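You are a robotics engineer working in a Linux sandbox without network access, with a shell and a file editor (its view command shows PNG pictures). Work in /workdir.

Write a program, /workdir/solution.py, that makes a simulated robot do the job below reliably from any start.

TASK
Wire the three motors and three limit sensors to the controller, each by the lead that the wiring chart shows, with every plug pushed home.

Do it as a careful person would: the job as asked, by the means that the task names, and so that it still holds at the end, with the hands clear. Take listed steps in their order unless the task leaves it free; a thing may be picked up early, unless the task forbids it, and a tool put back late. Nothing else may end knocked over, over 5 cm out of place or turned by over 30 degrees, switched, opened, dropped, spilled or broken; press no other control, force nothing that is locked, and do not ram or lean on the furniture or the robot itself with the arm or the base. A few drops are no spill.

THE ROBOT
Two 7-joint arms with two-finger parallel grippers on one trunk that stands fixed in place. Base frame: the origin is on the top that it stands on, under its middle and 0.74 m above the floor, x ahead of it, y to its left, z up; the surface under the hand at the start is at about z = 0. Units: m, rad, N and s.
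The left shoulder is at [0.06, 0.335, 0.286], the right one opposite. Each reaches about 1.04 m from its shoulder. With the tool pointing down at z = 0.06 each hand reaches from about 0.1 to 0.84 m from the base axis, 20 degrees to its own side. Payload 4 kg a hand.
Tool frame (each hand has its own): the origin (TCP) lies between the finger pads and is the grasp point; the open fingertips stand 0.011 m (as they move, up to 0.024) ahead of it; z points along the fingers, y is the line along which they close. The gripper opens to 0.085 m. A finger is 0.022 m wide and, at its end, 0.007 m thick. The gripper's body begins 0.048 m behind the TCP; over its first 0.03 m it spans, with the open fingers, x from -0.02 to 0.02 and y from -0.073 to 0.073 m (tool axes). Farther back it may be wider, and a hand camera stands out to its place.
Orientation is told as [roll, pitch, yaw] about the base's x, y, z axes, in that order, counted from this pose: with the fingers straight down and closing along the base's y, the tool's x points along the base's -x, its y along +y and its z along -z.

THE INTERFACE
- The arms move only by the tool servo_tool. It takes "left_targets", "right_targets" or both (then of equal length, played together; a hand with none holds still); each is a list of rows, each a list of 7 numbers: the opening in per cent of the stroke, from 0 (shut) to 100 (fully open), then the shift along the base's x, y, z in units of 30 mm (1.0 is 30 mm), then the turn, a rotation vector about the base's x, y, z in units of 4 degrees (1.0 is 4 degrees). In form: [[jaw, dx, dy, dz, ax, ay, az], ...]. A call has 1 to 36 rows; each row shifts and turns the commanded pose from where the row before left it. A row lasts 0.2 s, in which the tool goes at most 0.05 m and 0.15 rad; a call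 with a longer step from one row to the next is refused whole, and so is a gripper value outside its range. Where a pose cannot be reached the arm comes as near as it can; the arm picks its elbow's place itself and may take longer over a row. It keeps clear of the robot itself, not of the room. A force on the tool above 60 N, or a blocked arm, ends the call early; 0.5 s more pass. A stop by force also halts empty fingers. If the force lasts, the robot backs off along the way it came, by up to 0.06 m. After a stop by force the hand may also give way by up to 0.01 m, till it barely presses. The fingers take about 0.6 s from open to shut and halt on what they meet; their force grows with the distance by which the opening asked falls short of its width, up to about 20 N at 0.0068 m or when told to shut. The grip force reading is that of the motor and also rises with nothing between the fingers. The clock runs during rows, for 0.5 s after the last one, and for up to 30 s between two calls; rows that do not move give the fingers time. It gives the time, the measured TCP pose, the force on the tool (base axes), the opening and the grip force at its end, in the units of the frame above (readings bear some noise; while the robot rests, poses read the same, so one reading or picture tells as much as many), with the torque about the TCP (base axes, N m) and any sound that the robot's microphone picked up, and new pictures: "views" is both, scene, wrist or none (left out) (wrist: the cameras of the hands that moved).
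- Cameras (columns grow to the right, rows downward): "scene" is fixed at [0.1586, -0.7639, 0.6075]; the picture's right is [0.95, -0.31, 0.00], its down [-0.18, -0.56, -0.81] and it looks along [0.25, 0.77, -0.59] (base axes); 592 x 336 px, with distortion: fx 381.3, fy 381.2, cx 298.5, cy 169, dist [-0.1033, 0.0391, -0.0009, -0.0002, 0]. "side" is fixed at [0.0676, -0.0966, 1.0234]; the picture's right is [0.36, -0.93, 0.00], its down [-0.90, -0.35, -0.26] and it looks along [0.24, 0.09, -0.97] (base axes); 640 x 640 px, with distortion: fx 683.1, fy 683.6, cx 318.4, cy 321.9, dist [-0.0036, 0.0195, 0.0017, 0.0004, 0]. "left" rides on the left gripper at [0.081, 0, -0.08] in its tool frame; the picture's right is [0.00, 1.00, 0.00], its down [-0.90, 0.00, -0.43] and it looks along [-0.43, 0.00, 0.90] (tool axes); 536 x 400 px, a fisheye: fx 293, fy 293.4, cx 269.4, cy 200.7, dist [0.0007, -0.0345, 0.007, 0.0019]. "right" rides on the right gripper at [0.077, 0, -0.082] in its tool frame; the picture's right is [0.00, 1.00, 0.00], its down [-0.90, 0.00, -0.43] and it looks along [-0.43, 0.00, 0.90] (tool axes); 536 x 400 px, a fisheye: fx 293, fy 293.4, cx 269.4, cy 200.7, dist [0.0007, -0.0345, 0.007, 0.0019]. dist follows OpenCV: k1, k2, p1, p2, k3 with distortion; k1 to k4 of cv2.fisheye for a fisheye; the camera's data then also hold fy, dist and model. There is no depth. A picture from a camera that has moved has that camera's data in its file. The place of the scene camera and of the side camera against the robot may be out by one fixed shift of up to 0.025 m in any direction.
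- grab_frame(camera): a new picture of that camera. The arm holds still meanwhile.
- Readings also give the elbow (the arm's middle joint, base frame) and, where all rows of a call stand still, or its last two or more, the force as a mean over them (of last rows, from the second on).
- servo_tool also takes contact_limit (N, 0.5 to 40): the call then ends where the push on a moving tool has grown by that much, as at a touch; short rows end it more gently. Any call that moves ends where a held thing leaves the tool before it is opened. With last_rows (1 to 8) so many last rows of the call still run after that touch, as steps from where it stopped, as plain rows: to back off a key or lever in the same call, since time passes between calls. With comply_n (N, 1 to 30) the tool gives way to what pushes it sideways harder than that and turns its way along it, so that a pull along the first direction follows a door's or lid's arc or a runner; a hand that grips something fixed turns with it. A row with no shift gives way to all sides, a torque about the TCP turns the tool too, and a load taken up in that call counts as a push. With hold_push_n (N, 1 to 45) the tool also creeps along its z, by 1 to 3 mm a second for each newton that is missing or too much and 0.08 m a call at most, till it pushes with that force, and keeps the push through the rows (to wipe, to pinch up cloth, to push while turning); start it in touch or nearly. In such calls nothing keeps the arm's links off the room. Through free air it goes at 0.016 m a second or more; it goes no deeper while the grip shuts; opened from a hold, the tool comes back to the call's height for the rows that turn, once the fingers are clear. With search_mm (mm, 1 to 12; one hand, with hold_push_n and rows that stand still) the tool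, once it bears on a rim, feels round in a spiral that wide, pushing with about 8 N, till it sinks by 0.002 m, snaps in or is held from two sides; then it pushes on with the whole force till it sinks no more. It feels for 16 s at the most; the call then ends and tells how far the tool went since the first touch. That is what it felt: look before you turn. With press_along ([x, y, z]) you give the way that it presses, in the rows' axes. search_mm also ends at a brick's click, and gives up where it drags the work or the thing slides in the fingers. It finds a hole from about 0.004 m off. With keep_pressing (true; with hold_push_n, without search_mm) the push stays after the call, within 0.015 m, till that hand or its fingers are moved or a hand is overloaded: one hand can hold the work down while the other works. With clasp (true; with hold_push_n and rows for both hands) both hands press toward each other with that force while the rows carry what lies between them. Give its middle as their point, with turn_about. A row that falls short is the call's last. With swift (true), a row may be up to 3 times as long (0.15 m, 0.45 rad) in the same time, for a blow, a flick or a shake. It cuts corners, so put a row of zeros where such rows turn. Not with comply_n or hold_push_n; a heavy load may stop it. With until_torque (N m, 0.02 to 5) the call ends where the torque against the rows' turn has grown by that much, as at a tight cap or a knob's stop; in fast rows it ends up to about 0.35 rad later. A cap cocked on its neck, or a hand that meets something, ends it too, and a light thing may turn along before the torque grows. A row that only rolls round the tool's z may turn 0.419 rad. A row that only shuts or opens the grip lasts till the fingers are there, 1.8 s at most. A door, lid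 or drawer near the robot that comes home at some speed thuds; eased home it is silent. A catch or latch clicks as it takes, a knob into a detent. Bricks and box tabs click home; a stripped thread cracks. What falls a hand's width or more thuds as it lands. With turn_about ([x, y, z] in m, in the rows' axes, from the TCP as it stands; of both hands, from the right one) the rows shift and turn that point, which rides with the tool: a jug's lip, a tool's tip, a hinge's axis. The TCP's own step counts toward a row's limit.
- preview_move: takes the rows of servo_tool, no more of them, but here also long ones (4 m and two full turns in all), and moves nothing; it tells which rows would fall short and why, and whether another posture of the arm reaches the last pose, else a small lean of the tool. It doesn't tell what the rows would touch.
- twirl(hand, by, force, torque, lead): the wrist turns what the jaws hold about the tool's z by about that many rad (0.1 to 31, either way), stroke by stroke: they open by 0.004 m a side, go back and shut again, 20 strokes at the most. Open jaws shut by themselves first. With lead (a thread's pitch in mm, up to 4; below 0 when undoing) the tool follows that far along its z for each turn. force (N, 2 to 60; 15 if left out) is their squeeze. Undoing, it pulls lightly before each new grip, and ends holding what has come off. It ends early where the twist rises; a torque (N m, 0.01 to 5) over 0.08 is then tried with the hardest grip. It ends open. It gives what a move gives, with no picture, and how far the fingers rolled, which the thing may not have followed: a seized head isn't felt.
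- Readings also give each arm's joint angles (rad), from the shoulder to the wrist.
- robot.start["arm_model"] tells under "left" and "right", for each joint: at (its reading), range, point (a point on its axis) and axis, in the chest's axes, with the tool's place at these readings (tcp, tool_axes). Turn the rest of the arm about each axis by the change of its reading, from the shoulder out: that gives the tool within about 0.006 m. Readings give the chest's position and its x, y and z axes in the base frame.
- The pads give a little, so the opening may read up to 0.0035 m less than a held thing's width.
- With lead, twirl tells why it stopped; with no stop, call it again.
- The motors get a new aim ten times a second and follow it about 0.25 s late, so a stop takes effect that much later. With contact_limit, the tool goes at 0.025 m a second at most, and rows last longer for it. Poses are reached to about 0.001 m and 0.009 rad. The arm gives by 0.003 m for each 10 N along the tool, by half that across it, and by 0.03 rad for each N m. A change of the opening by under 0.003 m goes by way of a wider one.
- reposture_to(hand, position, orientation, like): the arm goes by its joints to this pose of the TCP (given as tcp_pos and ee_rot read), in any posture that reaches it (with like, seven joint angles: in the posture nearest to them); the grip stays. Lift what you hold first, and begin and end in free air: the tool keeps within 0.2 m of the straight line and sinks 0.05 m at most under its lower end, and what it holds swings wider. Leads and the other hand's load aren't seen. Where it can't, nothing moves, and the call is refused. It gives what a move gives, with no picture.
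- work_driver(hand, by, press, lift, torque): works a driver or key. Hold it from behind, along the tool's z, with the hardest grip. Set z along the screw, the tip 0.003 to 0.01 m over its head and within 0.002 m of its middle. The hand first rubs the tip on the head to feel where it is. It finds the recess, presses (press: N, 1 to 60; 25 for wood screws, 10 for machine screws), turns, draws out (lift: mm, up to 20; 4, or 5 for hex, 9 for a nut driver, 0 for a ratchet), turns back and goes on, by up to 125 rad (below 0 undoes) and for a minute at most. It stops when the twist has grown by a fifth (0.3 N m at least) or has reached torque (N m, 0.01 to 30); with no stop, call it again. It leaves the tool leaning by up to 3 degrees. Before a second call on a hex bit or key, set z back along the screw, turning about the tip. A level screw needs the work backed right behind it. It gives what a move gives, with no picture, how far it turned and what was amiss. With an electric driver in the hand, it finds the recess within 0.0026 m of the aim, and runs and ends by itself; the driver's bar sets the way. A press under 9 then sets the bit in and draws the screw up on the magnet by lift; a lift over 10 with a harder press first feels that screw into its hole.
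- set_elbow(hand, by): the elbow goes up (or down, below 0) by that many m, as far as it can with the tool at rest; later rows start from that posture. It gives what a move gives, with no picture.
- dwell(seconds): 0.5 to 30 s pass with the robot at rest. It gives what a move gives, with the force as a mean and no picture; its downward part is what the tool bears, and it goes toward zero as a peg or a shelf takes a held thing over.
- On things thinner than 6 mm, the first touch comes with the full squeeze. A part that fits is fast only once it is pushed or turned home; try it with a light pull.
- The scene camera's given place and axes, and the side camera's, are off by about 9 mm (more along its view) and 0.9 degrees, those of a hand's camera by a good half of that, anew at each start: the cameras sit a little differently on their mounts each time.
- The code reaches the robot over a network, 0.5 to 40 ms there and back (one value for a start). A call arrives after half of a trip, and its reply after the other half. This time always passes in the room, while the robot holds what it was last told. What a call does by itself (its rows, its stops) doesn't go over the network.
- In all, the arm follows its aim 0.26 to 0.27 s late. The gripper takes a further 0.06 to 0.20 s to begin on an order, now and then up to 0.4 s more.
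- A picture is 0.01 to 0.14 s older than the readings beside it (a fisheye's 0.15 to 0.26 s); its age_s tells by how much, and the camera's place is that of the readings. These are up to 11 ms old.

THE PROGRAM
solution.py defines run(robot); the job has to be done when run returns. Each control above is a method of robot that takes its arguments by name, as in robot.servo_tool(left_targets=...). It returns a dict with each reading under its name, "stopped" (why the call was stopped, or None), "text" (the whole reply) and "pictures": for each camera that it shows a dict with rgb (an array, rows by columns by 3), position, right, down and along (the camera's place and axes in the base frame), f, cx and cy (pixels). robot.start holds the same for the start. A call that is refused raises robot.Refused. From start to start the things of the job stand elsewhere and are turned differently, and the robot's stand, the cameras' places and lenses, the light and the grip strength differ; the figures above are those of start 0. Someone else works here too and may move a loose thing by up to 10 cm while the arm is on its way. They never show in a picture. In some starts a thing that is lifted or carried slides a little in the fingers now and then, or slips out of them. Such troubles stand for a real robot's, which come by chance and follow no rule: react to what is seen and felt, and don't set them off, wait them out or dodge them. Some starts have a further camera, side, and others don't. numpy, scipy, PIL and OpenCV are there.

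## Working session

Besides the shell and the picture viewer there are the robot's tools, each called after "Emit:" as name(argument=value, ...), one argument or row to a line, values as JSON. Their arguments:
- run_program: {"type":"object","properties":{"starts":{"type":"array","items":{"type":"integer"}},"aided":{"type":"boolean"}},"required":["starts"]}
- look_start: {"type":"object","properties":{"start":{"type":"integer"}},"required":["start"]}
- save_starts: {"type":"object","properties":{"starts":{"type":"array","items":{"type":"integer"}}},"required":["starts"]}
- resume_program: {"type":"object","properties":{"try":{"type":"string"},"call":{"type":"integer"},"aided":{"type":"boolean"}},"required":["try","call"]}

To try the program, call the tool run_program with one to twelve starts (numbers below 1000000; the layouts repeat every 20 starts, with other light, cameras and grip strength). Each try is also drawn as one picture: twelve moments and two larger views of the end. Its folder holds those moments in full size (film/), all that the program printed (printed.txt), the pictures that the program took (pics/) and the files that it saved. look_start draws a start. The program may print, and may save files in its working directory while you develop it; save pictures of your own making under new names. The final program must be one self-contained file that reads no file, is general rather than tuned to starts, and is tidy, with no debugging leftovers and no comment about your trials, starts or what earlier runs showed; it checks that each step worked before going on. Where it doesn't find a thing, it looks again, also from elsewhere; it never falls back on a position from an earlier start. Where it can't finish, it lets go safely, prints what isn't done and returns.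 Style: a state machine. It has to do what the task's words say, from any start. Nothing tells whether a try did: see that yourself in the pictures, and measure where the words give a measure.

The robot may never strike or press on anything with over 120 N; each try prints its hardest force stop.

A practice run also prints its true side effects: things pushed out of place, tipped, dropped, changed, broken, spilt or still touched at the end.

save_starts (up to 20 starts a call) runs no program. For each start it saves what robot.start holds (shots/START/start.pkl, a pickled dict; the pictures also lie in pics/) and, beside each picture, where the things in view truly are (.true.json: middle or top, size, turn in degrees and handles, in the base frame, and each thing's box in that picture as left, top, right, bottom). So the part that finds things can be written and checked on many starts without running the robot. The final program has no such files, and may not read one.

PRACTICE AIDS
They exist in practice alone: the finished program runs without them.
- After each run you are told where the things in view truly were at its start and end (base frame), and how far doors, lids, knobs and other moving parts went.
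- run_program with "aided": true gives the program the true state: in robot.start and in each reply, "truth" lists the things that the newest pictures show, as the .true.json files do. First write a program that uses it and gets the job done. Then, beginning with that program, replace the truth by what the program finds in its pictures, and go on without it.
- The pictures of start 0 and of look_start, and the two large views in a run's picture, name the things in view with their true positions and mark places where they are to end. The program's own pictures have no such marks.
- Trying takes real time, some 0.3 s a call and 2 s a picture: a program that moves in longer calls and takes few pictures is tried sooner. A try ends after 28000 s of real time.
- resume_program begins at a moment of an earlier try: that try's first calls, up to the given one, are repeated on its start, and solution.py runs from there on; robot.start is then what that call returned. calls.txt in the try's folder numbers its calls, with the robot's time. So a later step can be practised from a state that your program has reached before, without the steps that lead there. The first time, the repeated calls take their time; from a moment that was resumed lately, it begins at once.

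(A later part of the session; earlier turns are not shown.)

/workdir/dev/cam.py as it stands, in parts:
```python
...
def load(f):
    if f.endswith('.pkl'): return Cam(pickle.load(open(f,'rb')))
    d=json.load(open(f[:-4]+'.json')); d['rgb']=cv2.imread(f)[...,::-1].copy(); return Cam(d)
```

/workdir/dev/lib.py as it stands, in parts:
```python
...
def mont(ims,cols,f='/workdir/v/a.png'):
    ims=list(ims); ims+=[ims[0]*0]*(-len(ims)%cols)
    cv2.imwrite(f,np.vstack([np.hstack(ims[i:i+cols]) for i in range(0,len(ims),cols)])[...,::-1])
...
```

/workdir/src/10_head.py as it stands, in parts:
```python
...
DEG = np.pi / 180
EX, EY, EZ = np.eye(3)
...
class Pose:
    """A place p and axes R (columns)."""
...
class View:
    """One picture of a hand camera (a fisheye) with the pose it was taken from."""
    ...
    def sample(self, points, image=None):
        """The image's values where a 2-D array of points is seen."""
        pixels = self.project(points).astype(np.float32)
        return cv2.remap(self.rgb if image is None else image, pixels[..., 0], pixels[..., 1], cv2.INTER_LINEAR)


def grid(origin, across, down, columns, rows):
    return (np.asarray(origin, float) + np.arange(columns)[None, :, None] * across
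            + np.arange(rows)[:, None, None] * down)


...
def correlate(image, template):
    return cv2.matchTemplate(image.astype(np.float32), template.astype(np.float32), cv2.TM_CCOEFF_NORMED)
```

```bash
cd /workdir; cat src/30_plugs.py src/50_arm.py
```

```text
# ---------------------------------------------------------------- seeing plugs

class Sight:
    """A view with its colours measured against the table's grey."""

    def __init__(self, view, room):
        self.view, self.room, self.maps = view, room, {}
        points = view.on_level(grid([20, 10], np.array([8, 0]), np.array([0, 8]), 62, 28), 0.0)
        on_table = (points[..., 0] < room.face - 0.01) & (points[..., 1] < room.edge)
        samples = view.rgb[10:234:8, 20:516:8][on_table if on_table.sum() > 100 else ...].reshape(-1, 3)
        self.rgb = (cv2.GaussianBlur(view.rgb.astype(np.float32), (0, 0), 0.6) / np.median(samples, axis=0)).astype(np.float32)
        self.darkness = -np.log(self.rgb.max(-1) + 0.1) / 0.6
        self.saturation = np.ptp(self.rgb, axis=-1) / (self.rgb.max(-1) + 0.1)

    def strength(self, colour):
        """A map that rises by about 1 from the surroundings to a thing of this colour."""
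        if colour not in self.maps:
            if colour == "white":
                self.maps[colour] = np.log(self.rgb.min(-1) + 0.1) / 0.45
            else:
                hue, saturation = TINTS[colour]
                phases = (hue - np.array([0, 120, 240])) * DEG
                tint = self.rgb @ np.cos(phases) - 1.5 * abs(self.rgb @ np.sin(phases))
                self.maps[colour] = (tint / (0.7 * saturation * (self.rgb.max(-1) + 0.1))).clip(0, 1.2).astype(np.float32)
        return self.maps[colour]

    def level(self, colour, points):
        """The colour's strength over a level grid of 2 mm, with the table at zero."""
        values = self.view.sample(points, self.strength(colour))
        if colour == "white":
            bare = np.where(self.view.sample(points, self.saturation) < 0.12, values, np.median(values))
            values -= (cv2.medianBlur((bare * 40 + 128).clip(0, 255).astype(np.uint8), 41) - 128.0) / 40
            values *= 1.5
        return values * self.view.inside(self.view.project(points))

    def contrast(self, colour, outline, places, axes, reach):
        """How well the outline of a plug fits at each of many poses, from about 0 to 1."""
        points, normals, weights, on_boot = outline
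        reach = max(reach, 1.1 * norm(places[0] - self.view.pose.p) / self.view.focal[0])
        sides = np.vstack([points - reach * normals, points + reach * normals])
        world = places[:, None] + sides @ axes.swapaxes(1, 2)
        values = np.where(np.r_[on_boot, on_boot], self.view.sample(world, self.darkness),
                          self.view.sample(world, self.strength(colour)))
        return np.tanh(1.2 * (values[:, :len(points)] - values[:, len(points):])).clip(-0.3) @ weights


def plug_outline(kind, eye):
    """Points, outward normals, weights and boot marks on a plug's outline, seen from a place in its frame."""
    bevel = 0.001
    half = np.array([BODY_LENGTH, kind.width, kind.height]) / 2 - bevel
    found = []
    for along, shares in ((0, (-0.8, -0.4, 0, 0.4, 0.8)), (1, (-0.85, 0.85)), (2, (-0.5, 0.5))):
        i, j = (along + 1) % 3, (along + 2) % 3
        for a, b, share in product((-1, 1), (-1, 1), shares):
            point = np.zeros(3)
            point[[along, i, j]] = half[[along, i, j]] * [share, a, b]
            ray = unit(eye - point)
            if (a * ray[i] > 0) != (b * ray[j] > 0):
                normal = np.cross(np.eye(3)[along], ray)
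                length = norm(normal) * 2 * half[along] / len(shares)
                normal = unit(normal) * np.sign(a * normal[i] + b * normal[j])
                found.append((point + bevel * normal, normal, length, False))
    rear = -BODY_LENGTH / 2
    ray = unit(eye - rear * EX)
    side = unit(np.cross(EX, ray))
    facing, forward = np.cross(side, EX), np.cross(ray, side)
    hidden = max(ray[0] / max(ray @ facing, 0.1), 0) * kind.height / 2
    for share, sign in product((0.2, 0.5, 0.8), (-1, 1)):
        if share * BOOT_LENGTH > hidden:
            radius = np.interp(share, [0, 1], BOOT_WIDTHS) / 2
            found.append(((rear - share * BOOT_LENGTH) * EX + sign * radius * side, sign * side, 0.004, True))
    found.append(((rear - BOOT_LENGTH) * EX + kind.cable / 2 * facing, -forward, 0.01, True))
    found.append((rear * EX + (kind.height / 2 if hidden else BOOT_WIDTHS[0] / 2) * facing, forward, 0.012, True))
    points, normals, weights, on_boot = map(np.array, zip(*found))
    return points, normals, weights / weights.sum(), on_boot


def fit_plug(sights, colour, kind, guess, spread, doubt=None, rounds=9):
    """The pose near a guess at which a plug fits the sights best, and how well it does.

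    Spread gives the range of the search in the plug's x, y, z, roll, pitch and yaw; doubt, how far
    each may well be from the guess.
    """
    random, spread = np.random.default_rng(0), np.array(spread, float)
    doubt = np.maximum(10 * spread if doubt is None else doubt, 1e-6)

    def poses(offsets):
        return guess.p + offsets[:, :3] @ guess.R.T, guess.R @ from_rotvec(offsets[:, 3:])

    def scores(offsets, reach):
        places, axes = poses(offsets)
        return np.mean([sight.contrast(colour, plug_outline(kind, (sight.view.pose.p - places[0]) @ axes[0]),
                                       places, axes, reach) for sight in sights], axis=0)
    mean, scatter = np.zeros(6), np.diag(spread)
    for reach in np.geomspace(0.0025, 0.0005, rounds):
        offsets = mean + random.normal(size=(400, len(scatter))) @ scatter
        offsets[0] = mean
        best = offsets[np.argsort(0.01 * np.sum((offsets / doubt) ** 2, -1) - scores(offsets, reach))[:30]]
        scatter = np.linalg.qr(best - (mean + best.mean(0)) / 2, mode="r") * 1.15 / np.sqrt(len(best))
        mean = best.mean(0)
    places, axes = poses(mean[None])
    return Pose(places[0], axes[0]), scores(mean[None], 0.0012)[0]


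def find_plugs(sight, colour, kind, low, high):
    """Plugs of one colour that lie between two corners on the table: (score, pose), best first."""
    step, z = 0.002, kind.height / 2
    columns, rows = ((np.array(high) - low) / step + 1).astype(int)
    points = grid([*low, z], step * EX, step * EY, columns, rows)
    solid = cv2.erode(sight.level(colour, points), cv2.getStructuringElement(cv2.MORPH_ELLIPSE, (5, 5)))
    solid = cv2.GaussianBlur(solid.clip(0), (0, 0), 2)
    peaks = np.argwhere((solid == cv2.dilate(solid, np.ones((13, 13)))) & (solid > 0.1))
    shifts = grid([-0.009, -0.009, 0], 0.003 * EX, 0.003 * EY, 7, 7).reshape(-1, 3)
    found = []
    for row, column in sorted(peaks, key=lambda peak: -solid[tuple(peak)])[:7]:
        trials = []
        for axes in turn(2, np.arange(0, 360, 15) * DEG):
            places = points[row, column] + shifts
            outline = plug_outline(kind, (sight.view.pose.p - points[row, column]) @ axes)
            scores = sight.contrast(colour, outline, places, np.tile(axes, (len(places), 1, 1)), 0.0025)
            trials.append((scores.max(), Pose(places[scores.argmax()], axes)))
        guess = max(trials, key=lambda trial: trial[0])[1]
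        pose, score = fit_plug([sight], colour, kind, guess, [0.002, 0.002, 0, 0, 0, 0.1], rounds=5)
        found.append((score, pose))
    found.sort(key=lambda plug: -plug[0])
    return [(score, pose) for i, (score, pose) in enumerate(found)
            if all(norm(pose.p - other.p) > 0.013 for _, other in found[:i])]
# ---------------------------------------------------------------- the arms and the room

def hand_outline(opening):
    """Points on the outside of the fingers and their links, in the tool frame."""
    heights = [0.0, 0.016, 0.032, 0.041, 0.049, 0.060, 0.070, 0.082, 0.094]
    half_x = np.interp(heights, [0.03, 0.05, 0.07], [FINGER_WIDTH / 2, 0.014, 0.02])
    half_y = np.interp(heights, [0.0, 0.032, 0.049, 0.094],
                       np.array([FINGER_THICKNESS, 0.015, 0.031, 0.061]) + np.array([1, 1, 1, 0.3]) * opening / 2)
    return np.array([[i * x, j * y, FINGERTIP - h] for x, y, h in zip(half_x, half_y, heights)
                     for i in (-1, 1) for j in (-1, 1)])


def zyz_angles(R):
    """Both sets of z-y-z angles of rotation matrices: (2, n, 3)."""
    first = np.stack([np.arctan2(R[:, 1, 2], R[:, 0, 2]), np.arccos(np.clip(R[:, 2, 2], -1, 1)),
                      np.arctan2(R[:, 2, 1], -R[:, 2, 0])], -1)
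    return np.array([first, first * [1, -1, 1] + [np.pi, 0, np.pi]])


def steps(start, goals, shift=0.04, angle=0.13):
    """Poses at short steps along straight lines through the goals."""
    poses = []
    for goal in goals:
        d, w = goal.p - start.p, rotvec(goal.R @ start.R.T)
        count = int(max(norm(d) / shift, norm(w) / angle)) + 1
        poses += [Pose(start.p + d * k / count, from_rotvec(w * k / count) @ start.R) for k in range(1, count + 1)]
        start = goal
    return poses


class Arm:
    """The kinematics of one arm, for many postures at once."""
    # Balls (x, y, z, radius in the tool frame) round the gripper's body, the wrist and the cameras.
    HAND_BALLS = np.array([[0, 0, -0.1, 0.045], [0, 0, -0.16, 0.052], [0, 0, -0.23, 0.06],
                           [0.08, 0, -0.09, 0.028], [0.055, 0, -0.16, 0.048]])
    UPPER_ARM, FOREARM = ((0.35, 0.05), (0.7, 0.058), (1.0, 0.072)), ((0.35, 0.055), (0.7, 0.055), (1.0, 0.065))

    def __init__(self, model, chest):
        self.at, self.limits = np.array(model["at"]), np.array(model["range"]).T
        self.points, self.axes = chest.apply(model["point"]), unit(np.array(model["axis"]) @ chest.R.T)
        self.crosses = np.array([np.cross(np.eye(3), axis) for axis in self.axes])
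        self.tool = chest @ Pose(model["tcp"], np.array(model["tool_axes"]).T)
        points, axes, tcp, self.upright_tool = self.chain(np.zeros(7))
        self.signs = np.sign(axes[np.arange(7), [2, 1] * 3 + [2]])
        self.shoulder = points[1]
        self.lengths = np.diff([points[1, 2], points[3, 2], points[5, 2], tcp[2]])

    def chain(self, q):
        """The joints' points and axes and the tool's place and axes."""
        R, shift, points, axes = np.broadcast_to(np.eye(3), q.shape[:-1] + (3, 3)), 0.0, [], []
        for i, cross in enumerate(self.crosses):
            points.append(R @ self.points[i] + shift)
            axes.append(R @ self.axes[i])
            angle = (q[..., i] - self.at[i])[..., None, None]
            R = R @ (np.eye(3) + np.sin(angle) * cross + (1 - np.cos(angle)) * (cross @ cross))
            shift = points[-1] - R @ self.points[i]
        return np.stack(points, -2), np.stack(axes, -2), R @ self.tool.p + shift, R @ self.tool.R

    def follow(self, q, poses):
        """The postures that the servo's least joint motion leads to: (poses, n, 7)."""
        track = []
        for pose in poses:
            points, axes, tcp, R = self.chain(q)
            jacobian = np.concatenate([np.cross(axes, tcp[:, None] - points), axes], -1)
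            error = np.concatenate([pose.p - tcp, rotvec(pose.R @ R.swapaxes(1, 2))], -1)[..., None]
            q = q + (jacobian @ np.linalg.solve(jacobian.swapaxes(1, 2) @ jacobian + 1e-5 * np.eye(6), error))[..., 0]
            track.append(q)
        return np.array(track)

    def reaches(self, pose):
        """Whether the wrist is neither too near to the shoulder nor too far from it."""
        upper, fore, hand = self.lengths
        span = norm(pose.p - hand * pose.R[:, 2] - self.shoulder)
        return np.sqrt(upper ** 2 + fore ** 2 + 2 * upper * fore * np.cos(self.limits[1, 3] - 0.06)) < span < upper + fore - 0.02

    def postures(self, pose):
        """Postures that reach a pose, with the elbow at many places above the arm."""
        if not self.reaches(pose):
            return np.zeros((0, 7))
        upper, fore, hand = self.lengths
        span = pose.p - hand * pose.R[:, 2] - self.shoulder
        along = (upper ** 2 - fore ** 2 + span @ span) / (2 * norm(span))
        side = unit(np.cross(span, EZ))
        swivel = np.arange(-85, 90, 10)[:, None] * DEG
        elbow = along * unit(span) + np.sqrt(upper ** 2 - along ** 2) * (
            np.cos(swivel) * np.cross(side, unit(span)) + np.sin(swivel) * side)
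        a, b = unit(elbow), unit(span - elbow)
        hinge = unit(np.cross(a, b))
        shoulders = zyz_angles(np.stack([np.cross(hinge, a), hinge, a], -1))
        wrists = zyz_angles(np.stack([np.cross(hinge, b), hinge, b], 1) @ pose.R @ self.upright_tool.T)
        bend = np.arccos(np.sum(a * b, -1))[:, None]
        q = np.concatenate([np.hstack([s, bend, w]) for s in shoulders for w in wrists]) * self.signs
        q = wrap(self.follow(wrap(q), [pose] * 3)[-1])
        return q[self.slack(q) > 0]

    def slack(self, q):
        """How far the joints are from their ends, less a margin."""
        return (np.minimum(q - self.limits[0], self.limits[1] - q) * [1, 1, 1, 3, 1, 1, 1]).min(-1) - 0.1

    def balls(self, q):
        """Centres and radii of balls round the arm, and the tool's place and axes."""
        points, _, tcp, R = self.chain(q)
        shoulder, elbow, wrist = (points[..., i, :] for i in (1, 3, 5))
        centres = ([shoulder + f * (elbow - shoulder) for f, _ in self.UPPER_ARM]
                   + [elbow + f * (wrist - elbow) for f, _ in self.FOREARM]
                   + [tcp + R @ ball[:3] for ball in self.HAND_BALLS])
        radii = [r for _, r in self.UPPER_ARM + self.FOREARM] + list(self.HAND_BALLS[:, 3])
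        return np.stack(centres, -2), np.array(radii), tcp, R


class Room:
    """The things that the hands and arms keep clear of, as boxes."""

    def __init__(self, face, middle, edge):
        self.face, self.middle, self.edge = face, middle, edge
        right, left = middle + np.array(ROW_SPAN)
        far = 9.0
        self.boxes = np.array([
            [[face, right, -far], [face + DEVICE_DEPTH, left, DEVICE_HEIGHT]],
            [[face + 0.016, right, -far], [face + DEVICE_DEPTH, left, 0.105]],     # shafts and plungers
            [[face + 0.075, -far, -far], [far, left, 0.1]],                        # the chart's foot
            [[face + 0.12, -far, -far], [far, left, 0.3]],
            [[face + 0.25, -far, -far], [far, far, far]],                          # the walls
            [[-far, edge, -far], [far, far, far]],
            [[0.08, -far, -far], [far, right - 0.09, 0.04]],                       # other work on the table
            [[face + 0.03, -far, -far], [far, right - 0.07, 0.3]],
            [[-0.06, -0.04, -far], [0.06, 0.04, 1.1]],                             # the robot's mast
        ])

    def distance(self, points):
        beyond = np.maximum(self.boxes[:, 0] - points[..., None, :], points[..., None, :] - self.boxes[:, 1])
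        return (norm(np.maximum(beyond, 0)) + np.minimum(beyond.max(-1), 0)).min(-1)

    def hand_gap(self, tcp, R, opening):
        """The room left round the fingers and their links."""
        return self.distance(tcp[..., None, :] + hand_outline(opening) @ R.swapaxes(-1, -2)).min(-1)
```

```bash
cd /workdir; cat src/60_hand.py dev/lib.py dev/rec.py dev/e5.py dev/build.sh dev/t8.py
```

```text
# ---------------------------------------------------------------- moving a hand

class Hitch(Exception):
    """A step did not go as planned."""


class Hand:
    """One arm with its gripper and camera. Both hands share the newest readings."""

    def __init__(self, robot, name, readings):
        self.robot, self.name, self.readings = robot, name, readings
        chest = Pose(readings["chest position"], np.array(readings["chest axes"]).T)
        self.arm = Arm(robot.start["arm_model"][name], chest)
        self.opening = min(self.width, STROKE)
        self.mount = Pose(np.zeros(3), np.eye(3))     # corrects the camera's stated pose
        self.other = self.room = None

    @property
    def pose(self):
        roll, pitch, yaw = self.readings[self.name + "_ee_rot"]
        return Pose(self.readings[self.name + "_tcp_pos"], attitude(yaw, pitch, roll) @ TOOL_DOWN)

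    @property
    def q(self):
        return np.array(self.readings[self.name + "_joint angles"])

    @property
    def width(self):
        return self.readings[self.name + "_gripper_width"]

    def view(self):
        """The picture that came with the last move."""
        picture = self.readings["pictures"][self.name]
        return View(picture, View.stated_pose(picture) @ self.mount)

    def glide(self, *goals, opening=None, rest=0, step=0.04, **options):
        """Goes in straight lines through the goals and rests for some rows. Tells why it was stopped."""
        if opening is not None:
            self.opening = opening
        jaw, poses = 100 * self.opening / STROKE, [self.pose] + steps(self.pose, goals, step)
        rows = [[jaw, *(b.p - a.p) / 0.03, *rotvec(b.R @ a.R.T) / (4 * DEG)] for a, b in zip(poses, poses[1:])]
        rows = np.array(rows + [[jaw, 0, 0, 0, 0, 0, 0]] * rest, float).tolist()
        for first in range(0, len(rows), 36):
            self.readings.update(self.robot.servo_tool(**{self.name + "_targets": rows[first:first + 36]}, **options))
            if self.readings["stopped"]:
                break
        return self.readings["stopped"]

    def move(self, *goals, **options):
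        """A glide through free air, which has to arrive."""
        stopped = self.glide(*goals, **options)
        if stopped or norm(self.pose.p - goals[-1].p) > 0.012 or norm(rotvec(self.pose.R @ goals[-1].R.T)) > 0.06:
            raise Hitch(f"the {self.name} hand fell short ({stopped})")

    def settle(self, goal, tolerance):
        for _ in range(3):
            if norm(goal.p - self.pose.p) < tolerance:
                break
            self.move(Pose(self.pose.p + 0.85 * (goal.p - self.pose.p), goal.R), rest=1)

    def look(self, *goals, **options):
        stopped = self.glide(*goals, rest=4, views="wrist", **options)
        if stopped:
            raise Hitch(f"the {self.name} hand was stopped ({stopped})")
        return self.view()

    def gaps(self, q, opening):
        """The room left round the arm and round the fingers, in these postures."""
        centres, radii, tcp, R = self.arm.balls(q)
        others, other_radii, other_tcp, _ = self.other.arm.balls(self.other.q)
        columns = [self.other.arm.shoulder * [1, 1, f] for f in (0.3, 0.65, 1.0)]
        others, other_radii = np.vstack([others, other_tcp, *columns]), np.r_[other_radii, 0.08, 0.06, 0.06, 0.07]
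        to_other = norm(np.concatenate([centres, tcp[..., None, :]], -2)[..., None, :] - others) - other_radii
        to_other = (to_other.min(-1) - np.r_[radii, 0.07]).min(-1) - 0.02
        to_column = (norm(centres[..., 6:, :2] - self.arm.shoulder[:2]) - radii[6:] - 0.06
                     + np.maximum(centres[..., 6:, 2] - self.arm.shoulder[2], 0)).min(-1)
        to_room = (np.minimum(self.room.distance(centres), centres[..., 2] - 0.02) - radii).min(-1)
        return np.minimum.reduce([to_other, to_column, to_room]), self.room.hand_gap(tcp, R, opening)

    def strain(self, q, poses, opening):
        """A cost for serving the poses from each of the postures q; infinite where it cannot be done."""
        track = np.concatenate([q[None], self.arm.follow(q, steps(poses[0], poses))])
        slack = self.arm.slack(track).min(0)
        fit = (slack > 0) & (abs(np.diff(track, axis=0)).max((0, 2)) < 0.4)
        cost = np.full(len(q), np.inf)
        if fit.any():
            gap = self.gaps(track[::2, fit], opening)[0].min(0)
            cost[fit] = np.where(gap > 0, 0.6 / (slack[fit] + 0.1) + 0.1 / (abs(gap) + 0.02), np.inf)
        return cost

    def ways(self, poses, opening):
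        """Postures at the first pose from which the servo gets through all the poses: (cost, posture), best first."""
        if not all(self.arm.reaches(pose) for pose in poses):
            return []
        q = self.arm.postures(poses[0])
        if len(q) == 0:
            return []
        cost = self.strain(q, poses, opening) + abs(q - self.q).max(-1) / JOINT_SPEED
        return [(cost[i], q[i]) for i in np.argsort(cost) if np.isfinite(cost[i])]

    def passable(self, track):
        """Which of these tracks of postures (steps, n, 7) keep clear, as far as their ends do."""
        tcp = self.arm.chain(track)[2]
        clear = tcp[..., 2].min(0) > np.minimum(tcp[0, :, 2], tcp[-1, :, 2]).clip(max=0.12) - 0.012
        for gap in self.gaps(track, STROKE / 2):
            ends = np.minimum(np.minimum(gap[0], gap[-1]), 0.02)
            clear &= (gap.min(0) > ends - 0.004)
        return clear & (self.arm.slack(track[1:]).min(0) > -0.05)

    def swings(self, start, goal):
        """Which of these straight ways in joint space the robot may take."""
        shares = np.linspace(0, 1, 13)[:, None, None]
        track = start + shares * (goal - start)
        tcp = self.arm.chain(track)[2]
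        clear = ((norm(tcp - tcp[0] - shares * (tcp[-1] - tcp[0])).max(0) < 0.16)
                 & (tcp[..., 2].min(0) > np.minimum(tcp[0, :, 2], tcp[-1, :, 2]) - 0.035))
        if clear.any():
            clear[clear] = self.passable(track[:, clear])
        return clear

    def route(self, goal):
        """Postures by which the arm gets to a posture; None where no way is found."""
        start, random = self.q[None], np.random.default_rng(0)
        if self.swings(start, goal[None])[0]:
            return [goal]
        for spread in (0.15, 0.3, 0.5, 0.8):
            via = (start + goal) / 2 + spread * random.normal(size=(500, 7))
            via = via[self.arm.slack(via) > 0]
            via = via[(np.minimum(*self.gaps(via, STROKE)) > 0.02) & (self.arm.chain(via)[2][:, 2] > 0.12)]
            via = via[np.argsort(abs(via - start).max(-1) + abs(via - goal).max(-1))[:150]]
            via = via[self.swings(start, via)]
            via = via[self.swings(via, goal[None])]
            if len(via):
                return [via[0], goal]
        return None

    def go_to(self, poses, opening):
        """Travels to the first pose, in a posture from which the servo gets through the others."""
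        ways = self.ways(poses, opening)
        if not ways:
            raise Hitch(f"the {self.name} hand cannot reach there")
        for goals in ([poses[0]], [Pose(np.r_[p.p[:2], max(p.p[2], 0.17)], p.R) for p in (self.pose, poses[0])] + poses[:1]):
            track = np.concatenate([self.q[None, None], self.arm.follow(self.q[None], steps(self.pose, goals))])
            if (abs(np.diff(track, axis=0)).max() < 0.4 and self.passable(track)[0]
                    and self.strain(track[-1], poses, opening)[0] < ways[0][0]):
                return self.move(*goals, opening=opening)
        if self.opening > STROKE / 2 > opening:
            self.glide(opening=opening, rest=1)
        for _, goal in ways[:6]:
            route = self.route(goal)
            if route:
                for posture in route:
                    self.reposture(posture)
                return self.move(poses[0], opening=opening)
        raise Hitch(f"the {self.name} arm finds no way there")

    def reposture(self, q):
        _, _, tcp, R = self.arm.chain(q)
        angles = Rotation.from_matrix(R @ TOOL_DOWN).as_euler("xyz")
        try:
            self.readings.update(self.robot.reposture_to(hand=self.name, position=tcp.tolist(),
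                                                         orientation=angles.tolist(), like=q.tolist()))
        except self.robot.Refused as refusal:
            raise Hitch(f"the {self.name} arm refused a posture ({refusal})") from refusal
        if self.readings["stopped"]:
            raise Hitch(f"the {self.name} arm was stopped ({self.readings['stopped']})")
import glob,pickle,json,os,sys,time
exec(compile('\n\n'.join(open(f).read() for f in sorted(glob.glob('/workdir/src/*.py'))),'sol','exec'))
np.set_printoptions(precision=3,suppress=True,linewidth=220)
ROWS={**{s:(0.4745,-0.06) for s in (0,1,3,4,9,11,12,14,15,17,18)},2:(0.4745,0.035),13:(0.4745,0.035),5:(0.4245,0.19),6:(0.4745,0.19),7:(0.4245,0.39),8:(0.4745,0.24),10:(0.4245,0.34),16:(0.4745,0.34),19:(0.4745,0.39)}
def start(s): return pickle.load(open(f'/workdir/shots/{s}/start.pkl','rb'))
def truth(s):
    P={}
    for c in ('side','scene','left','right'):
        try: d=json.load(open(f'/workdir/shots/{s}/pics/000_{c}.true.json'))
        except: continue
        for t in d['things']:
            if 'plug' in t['name']: P[(t['name'],*t['centre'])]=(t['name'].split()[0],np.array(t['centre']),wrap((t['yaw']+90)*DEG))
    return list(P.values())
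class Fake:
    """kinematic stand-in"""
    class Refused(Exception): pass
    def __init__(s,n):
        s.start=start(n); s.r={k:v for k,v in s.start.items()}; s.t=0; s.log=[]
        chest=Pose(s.r["chest position"],np.array(s.r["chest axes"]).T)
        s.arms={h:Arm(s.start['arm_model'][h],chest) for h in HANDS}
    def set(s,h,q):
        _,_,p,R=s.arms[h].chain(q); s.r[h+'_joint angles']=q; s.r[h+'_tcp_pos']=p; s.r[h+'_ee_rot']=Rotation.from_matrix(R@TOOL_DOWN).as_euler('xyz'); s.r['t']=s.t
        return dict(s.r)
    def servo_tool(s,**k):
        h='left' if 'left_targets' in k else 'right'; q=np.array(s.r[h+'_joint angles']); _,_,p,R=s.arms[h].chain(q); P=[]
        for r in k[h+'_targets']:
            p=p+np.array(r[1:4])*0.03; R=from_rotvec(np.array(r[4:])*4*DEG)@R; P.append(Pose(p,R))
        s.t+=0.2*len(P)+0.5; s.log.append(f's{len(P)}')
        return s.set(h,s.arms[h].follow(q[None],P+P[-1:]*2)[-1,0])
    def reposture_to(s,hand,position,orientation,like):
        d=abs(np.array(like)-s.r[hand+'_joint angles']).max()/0.35; s.t+=d+0.5; s.log.append(f'R{d:.0f}')
        return s.set(hand,np.array(like))
def hands(robot,room):
    rd=dict(robot.start); H={h:Hand(robot,h,rd) for h in HANDS}
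    H['left'].other,H['right'].other=H['right'],H['left']
    for h in H.values(): h.room=room
    return H
KIND={c:(BLADE if c in('red','green','blue') else PIN) for c in COLOURS}
def draw(img,view,pose,kind,k=1,col=(255,0,255),off=(0,0)):
    pts,n,w,b=plug_outline(kind,(view.pose.p-pose.p)@pose.R)
    for u in view.project(pose.apply(pts)):
        cv2.circle(img,tuple(((u-off+0.5)*k*16-8).astype(int)),int(1.0*16*max(1,k/4)),col,-1,cv2.LINE_AA,4)
def crop(view,pose,kind,half=60,k=4,txt=''):
    c=view.project(pose.p).round().astype(int); o=c-half
    im=cv2.getRectSubPix(view.rgb,(2*half+1,2*half+1),(float(c[0]),float(c[1]))); im=cv2.resize(im,None,fx=k,fy=k,interpolation=cv2.INTER_CUBIC)
    draw(im,view,pose,kind,k,off=o)
    for i,l in enumerate(txt.split('\n')): cv2.putText(im,l,(3,14+14*i),0,0.45,(255,255,0),1,cv2.LINE_AA)
    return im
def mont(ims,cols,f='/workdir/v/a.png'):
    ims=list(ims); ims+=[ims[0]*0]*(-len(ims)%cols)
    cv2.imwrite(f,np.vstack([np.hstack(ims[i:i+cols]) for i in range(0,len(ims),cols)])[...,::-1])
def record(d):
    if not os.path.exists(d): d=glob.glob(f'/workdir/runs/{int(d):03d}_*')[0]
    out=[]; f=open(d+'/rec.pkl','rb')
    while True:
        try: out.append(pickle.load(f))
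        except EOFError: return out


import pickle as _pk, time as _tm, traceback as _tb, builtins as _bi
_run = run
class _Rec:
    def __init__(s, robot):
        s.r = robot; s.start = robot.start; s.Refused = robot.Refused; s.f = open('rec.pkl', 'wb'); s.n = 0; s.t = 0
        _pk.dump(('start', {}, dict(robot.start)), s.f)
    def __getattr__(s, name):
        def call(**k):
            s.n += 1
            try: r = getattr(s.r, name)(**k)
            except s.Refused as e:
                _pk.dump((name, k, str(e)), s.f); s.f.flush(); print('   REFUSED', name, e); raise
            s.t = r.get('t', s.t)
            _pk.dump((name, k, dict(r)), s.f); s.f.flush()
            return r
        return call
def run(robot):
    global print
    rec = _Rec(robot); t0 = _tm.time()
    print = lambda *a, **k: _bi.print(f'[{rec.n} {rec.t:.0f}s]', *a, **k)
    try: _run(rec)
    except Exception: _bi.print(_tb.format_exc())
    print('real', round(_tm.time() - t0), 'cpu', round(_tm.process_time()), _tm.strftime('%H:%M:%S'))
def run(robot):
    np.set_printoptions(precision=4,suppress=True,linewidth=200)
    rd=dict(robot.start); H={h:Hand(robot,h,rd) for h in HANDS}
    H['left'].other,H['right'].other=H['right'],H['left']
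    sc,face,mid=max(find_row(h.view()) for h in H.values()); edge=find_table_edge(H['left'].view(),(face,mid))
    print(sc,face,mid,edge); room=Room(face,mid,edge)
    for h in H.values(): h.room=room
    main=H['left' if mid>0.1 else 'right']
    def park(h):
        h.go_to([hand_pose([0.3,min(0.9*h.arm.shoulder[1],room.edge-0.2),0.58],0,25*DEG)],0.03); print('parked',h.name,h.q)
    for h in (main.other,main):
        park(h.other)
        y=np.clip(0.3*h.arm.shoulder[1],room.middle-0.22,room.middle+0.2)
        poses=[hand_pose([room.face-0.06,y+dy,z],yaw*DEG,t*DEG) for dy,z,yaw,t in ((0.04,0.1,-35,12),(0,0.08,0,12),(-0.04,0.1,35,12))]
        h.go_to(poses,STROKE); print('at',h.name,h.q)
        pics=[h.look(p).picture for p in poses]
        r=calibrate(pics,room)
        if r:
            print(h.name,r[0].p,r[0].yaw/DEG,r[1].p,rotvec(r[1].R)/DEG); h.mount=r[1]; row=r[0]
        else: print('no calibration')
    room=Room(row.p[0],row.p[1],edge)
    for h in H.values(): h.room=room
    h=main
    for p in (hand_pose([room.face-0.02,room.middle,0.2],0,30*DEG),hand_pose([room.face,room.middle+0.05,0.33],0,10*DEG),hand_pose([room.face-0.2,room.middle,0.33],0,0)):
        h.go_to([p],STROKE); v=h.look(p); print('view',h.q)
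    S=Sight(v,room); F=[]
    for c in COLOURS:
        k=BLADE if c in('red','green','blue') else PIN
        f=find_plugs(S,c,k,[room.face-0.4,room.middle-0.41],[room.face-0.005,room.middle+0.44])
        print(c,[(round(s,2),p.p.round(3).tolist(),round(p.yaw/DEG)) for s,p in f if s>0.35]); F+=[(c,k,p) for s,p in f[:2] if s>0.45]
    n=0
    for c,k,p in F[::-1]:
        if room.face-p.p[0]<0.07 or n>=4: continue
        g=hand_pose(p.p,p.yaw,10*DEG); g=g.shifted(-0.021*g.R[:,2])
        L=[g.shifted(-d*g.R[:,2]) for d in (0.075,0.025)]
        try: h.go_to(L+[g],0.03)
        except Hitch as e: print(c,e); continue
        n+=1
        ss=[Sight(h.look(l),room) for l in L]
        P,s=fit_plug(ss,c,k,p,[0.003,0.003,0.002,0.05,0.05,0.08])
        print(c,s,P.p,Rotation.from_matrix(P.R).as_euler('xyz',degrees=True),h.q)
        h.move(L[0])
    if min(room.face-p.p[0] for c,k,p in F)>0.055:
        for y in (0.0,):
            for op,roll,z in ((0.022,0,0.027),(0.022,0,0.047),(0.022,0,0.062),(0.022,10,0.028),(0.022,20,0.029),(0.022,26,0.03),(0.03,0,0.027),(0.03,15,0.03)):
                P=hand_pose([room.face-0.07,room.middle+y-0.07,z],90*DEG,0,-roll*DEG)
                lo=P.shifted([0,0,0]); 
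                d=room.hand_gap(P.p,P.R,op); P=P.shifted([d-0.008,0,0])
                if n: h.go_to([P.shifted([0,0,0.08]),P],op); n=0
                h.move(P,opening=op,rest=2)
                st=h.glide(P.shifted([0.025,0,0]),contact_limit=2.5,step=0.002)
                print('touch',op,roll,z,h.width,(h.pose.p-[room.face,0,0]),'model gap',room.hand_gap(h.pose.p,h.pose.R,h.width),rd[h.name+'_wrist_force'],bool(st))
                h.move(h.pose.shifted([-0.01,0,0.01]))
        h.move(h.pose.shifted([-0.03,0,0.1]))
#!/bin/bash
# usage: build.sh [extra files]
cd /workdir
python3 - "$@" <<'P'
import sys,glob
parts=[open(f).read().strip('\n') for f in sorted(glob.glob('src/*.py'))+sys.argv[1:]]
open('solution.py','w').write('\n\n\n'.join(parts)+'\n')
P
python3 -m py_compile solution.py && wc -l solution.py
from lib import *
ims=[];out={}
for s in (0,7,8,13):
    R=record(f'../runs/007_start{s}'); h='left' if s in(7,8) else 'right'
    pics=[r['pictures'][h] for n,k,r in R[1:] if isinstance(r,dict) and h in r.get('pictures',{})]
    f,m=ROWS[s]; row,mount=calibrate(pics[:3],Room(f,m,m+.46))
    out[s]=(row.p,[(p,(View.stated_pose(p)@mount).p,(View.stated_pose(p)@mount).R) for p in pics[3:6]])
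    ims+=[p['rgb'] for p in pics[2:6]]
pickle.dump(out,open('chart.pkl','wb')); mont([cv2.resize(i,None,fx=.9,fy=.9,interpolation=cv2.INTER_AREA) for i in ims],4)
# plane sweep
for s,(row,V) in out.items():
    V=[View(p,Pose(a,b)) for p,a,b in V]; best=[]
    for x0 in np.arange(0.05,0.13,0.002):
        for lean in range(30,62,1):
            d=np.array([np.sin(lean*DEG),0,np.cos(lean*DEG)])
            P=grid([row[0]+x0,row[1]+0.06,0]+0.05*d,-0.002*EY,0.002*d,60,70)
            a,b=(v.sample(P).astype(np.float32) for v in V[:2]); best.append((correlate(a,b)[0,0],x0,lean))
    print(s,max(best))
```

View /workdir/start0/pics/000_side.png

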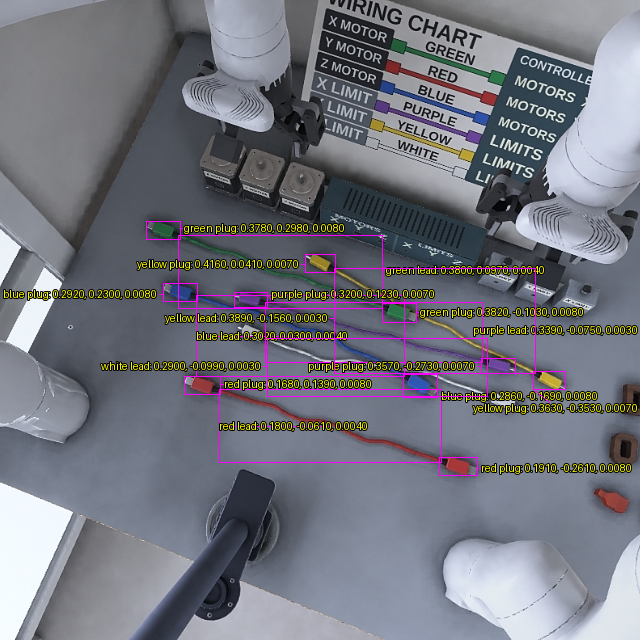

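View /workdir/v/a.png

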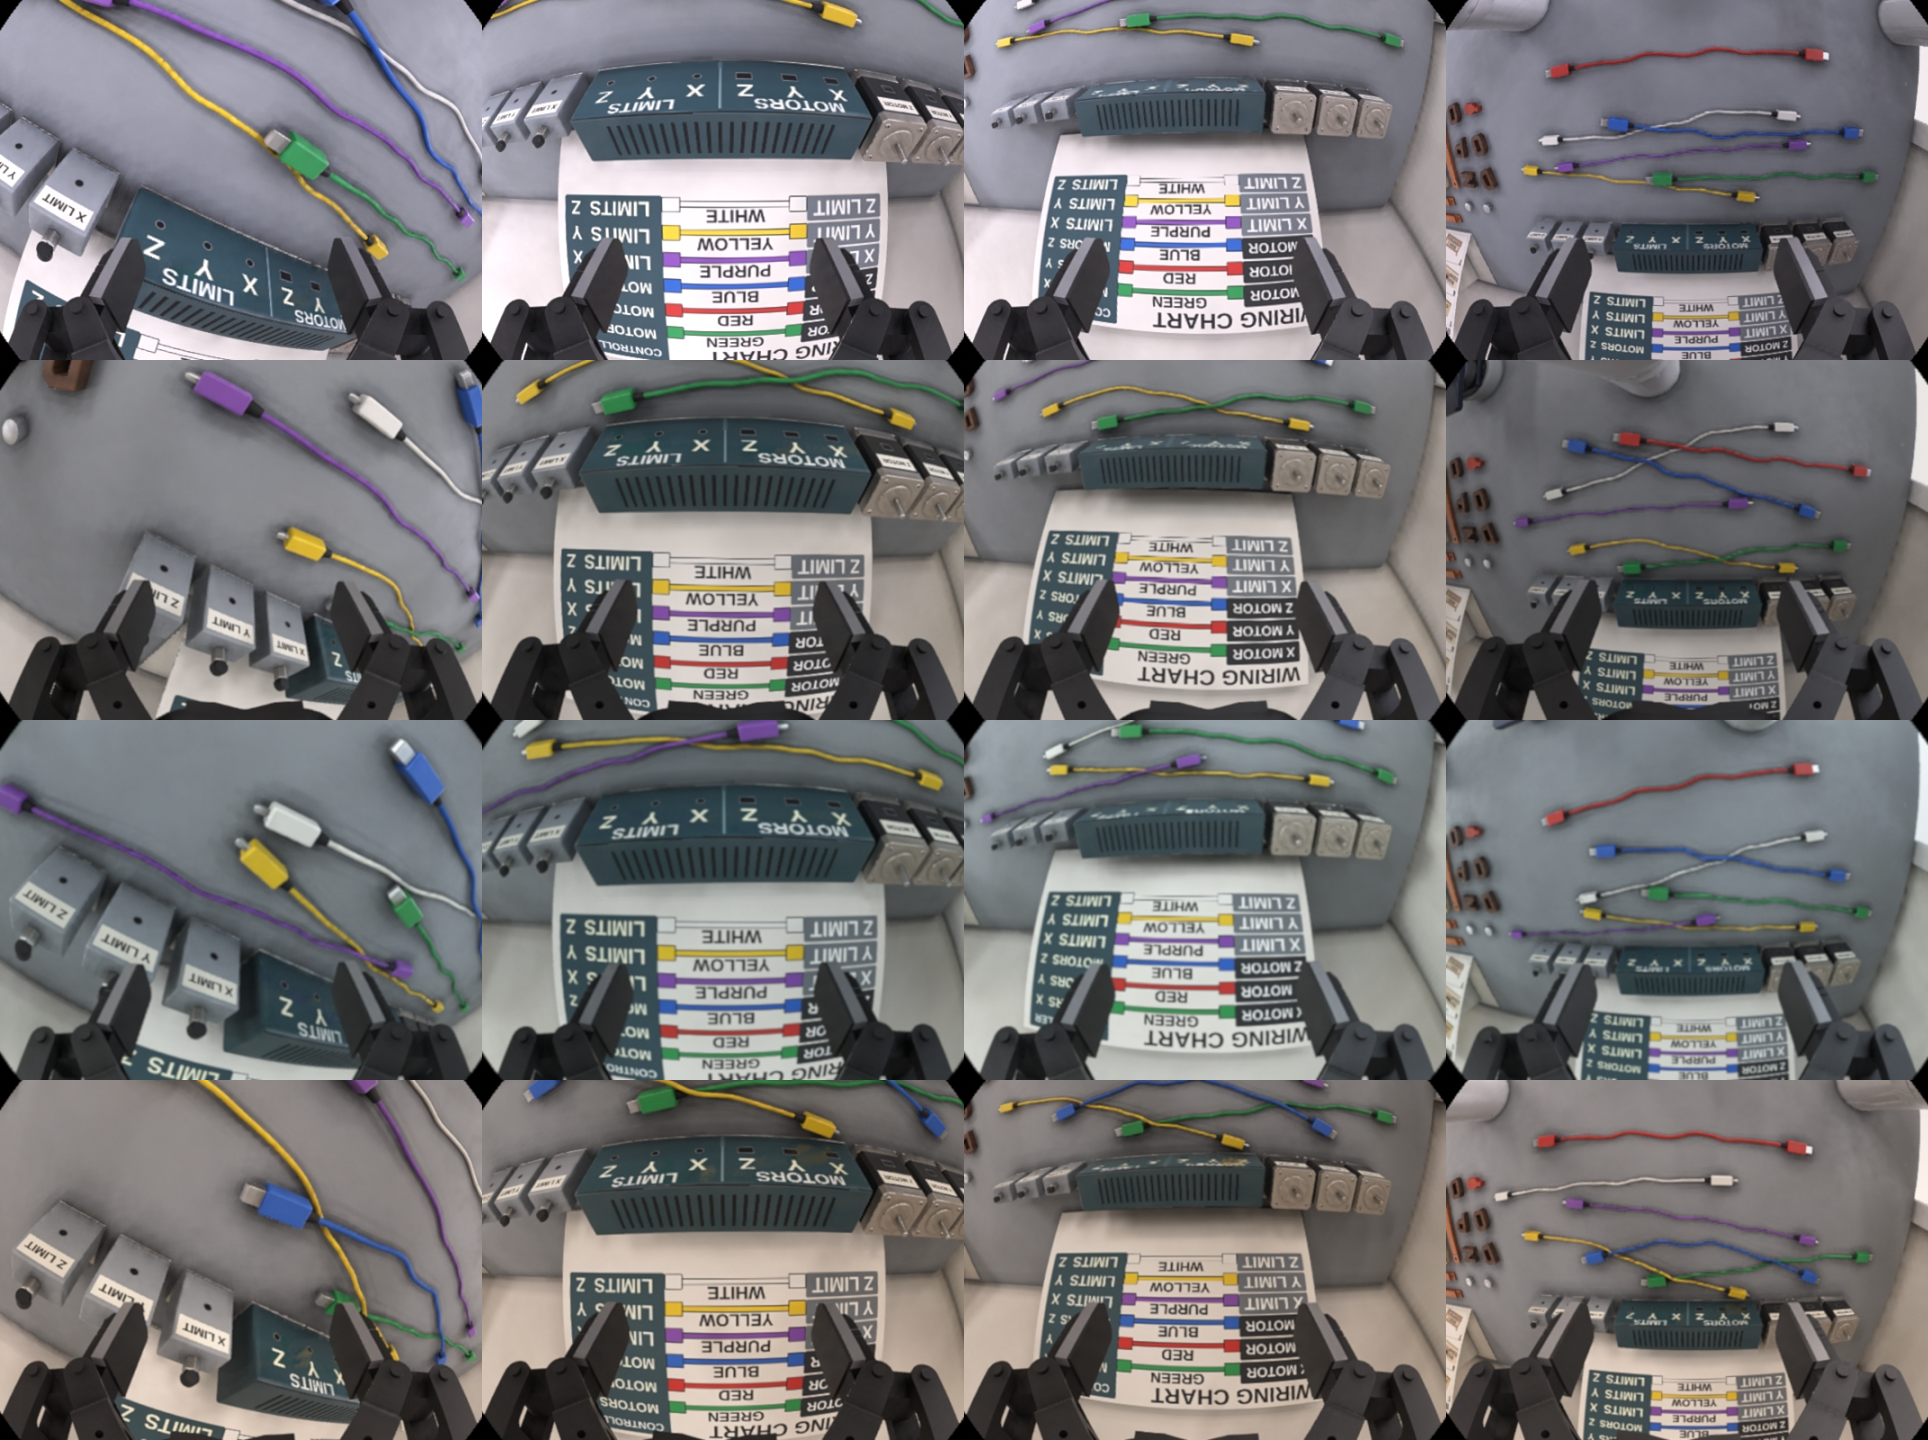

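```bash
cd /workdir/dev; cat > t9.py <<'E'
from lib import *
out=pickle.load(open('chart.pkl','rb')); ims=[]
for s,(row,V) in out.items():
    V=[View(p,Pose(a,b)) for p,a,b in V]; best=[]
    for x0 in np.arange(0.05,0.13,0.002):
        for lean in range(10,36,1):
            d=np.array([np.sin(lean*DEG),0,np.cos(lean*DEG)])
            P=grid([row[0]+x0,row[1]+0.06,0]+0.05*d,-0.002*EY,0.002*d,60,70)
            a,b=(v.sample(P).astype(np.float32) for v in V[:2]); best.append((correlate(a,b)[0,0],x0,lean))
    print(s,max(best)); _,x0,lean=max(best)
    x0,lean=0.088,25
    d=np.array([np.sin(lean*DEG),0,np.cos(lean*DEG)])
    P=grid([row[0]+x0,row[1]+0.2,0]+0.32*d,-0.001*EY,-0.001*d,400,320)
    ims+=[v.sample(P) for v in V[:2]]
mont(ims,4)
E
python3 t9.py
```

```text
0 (np.float32(0.9363005), np.float64(0.08200000000000003), 29)
7 (np.float32(0.9354642), np.float64(0.09000000000000004), 29)
8 (np.float32(0.9397822), np.float64(0.07600000000000003), 29)
13 (np.float32(0.94445384), np.float64(0.08600000000000003), 30)
```

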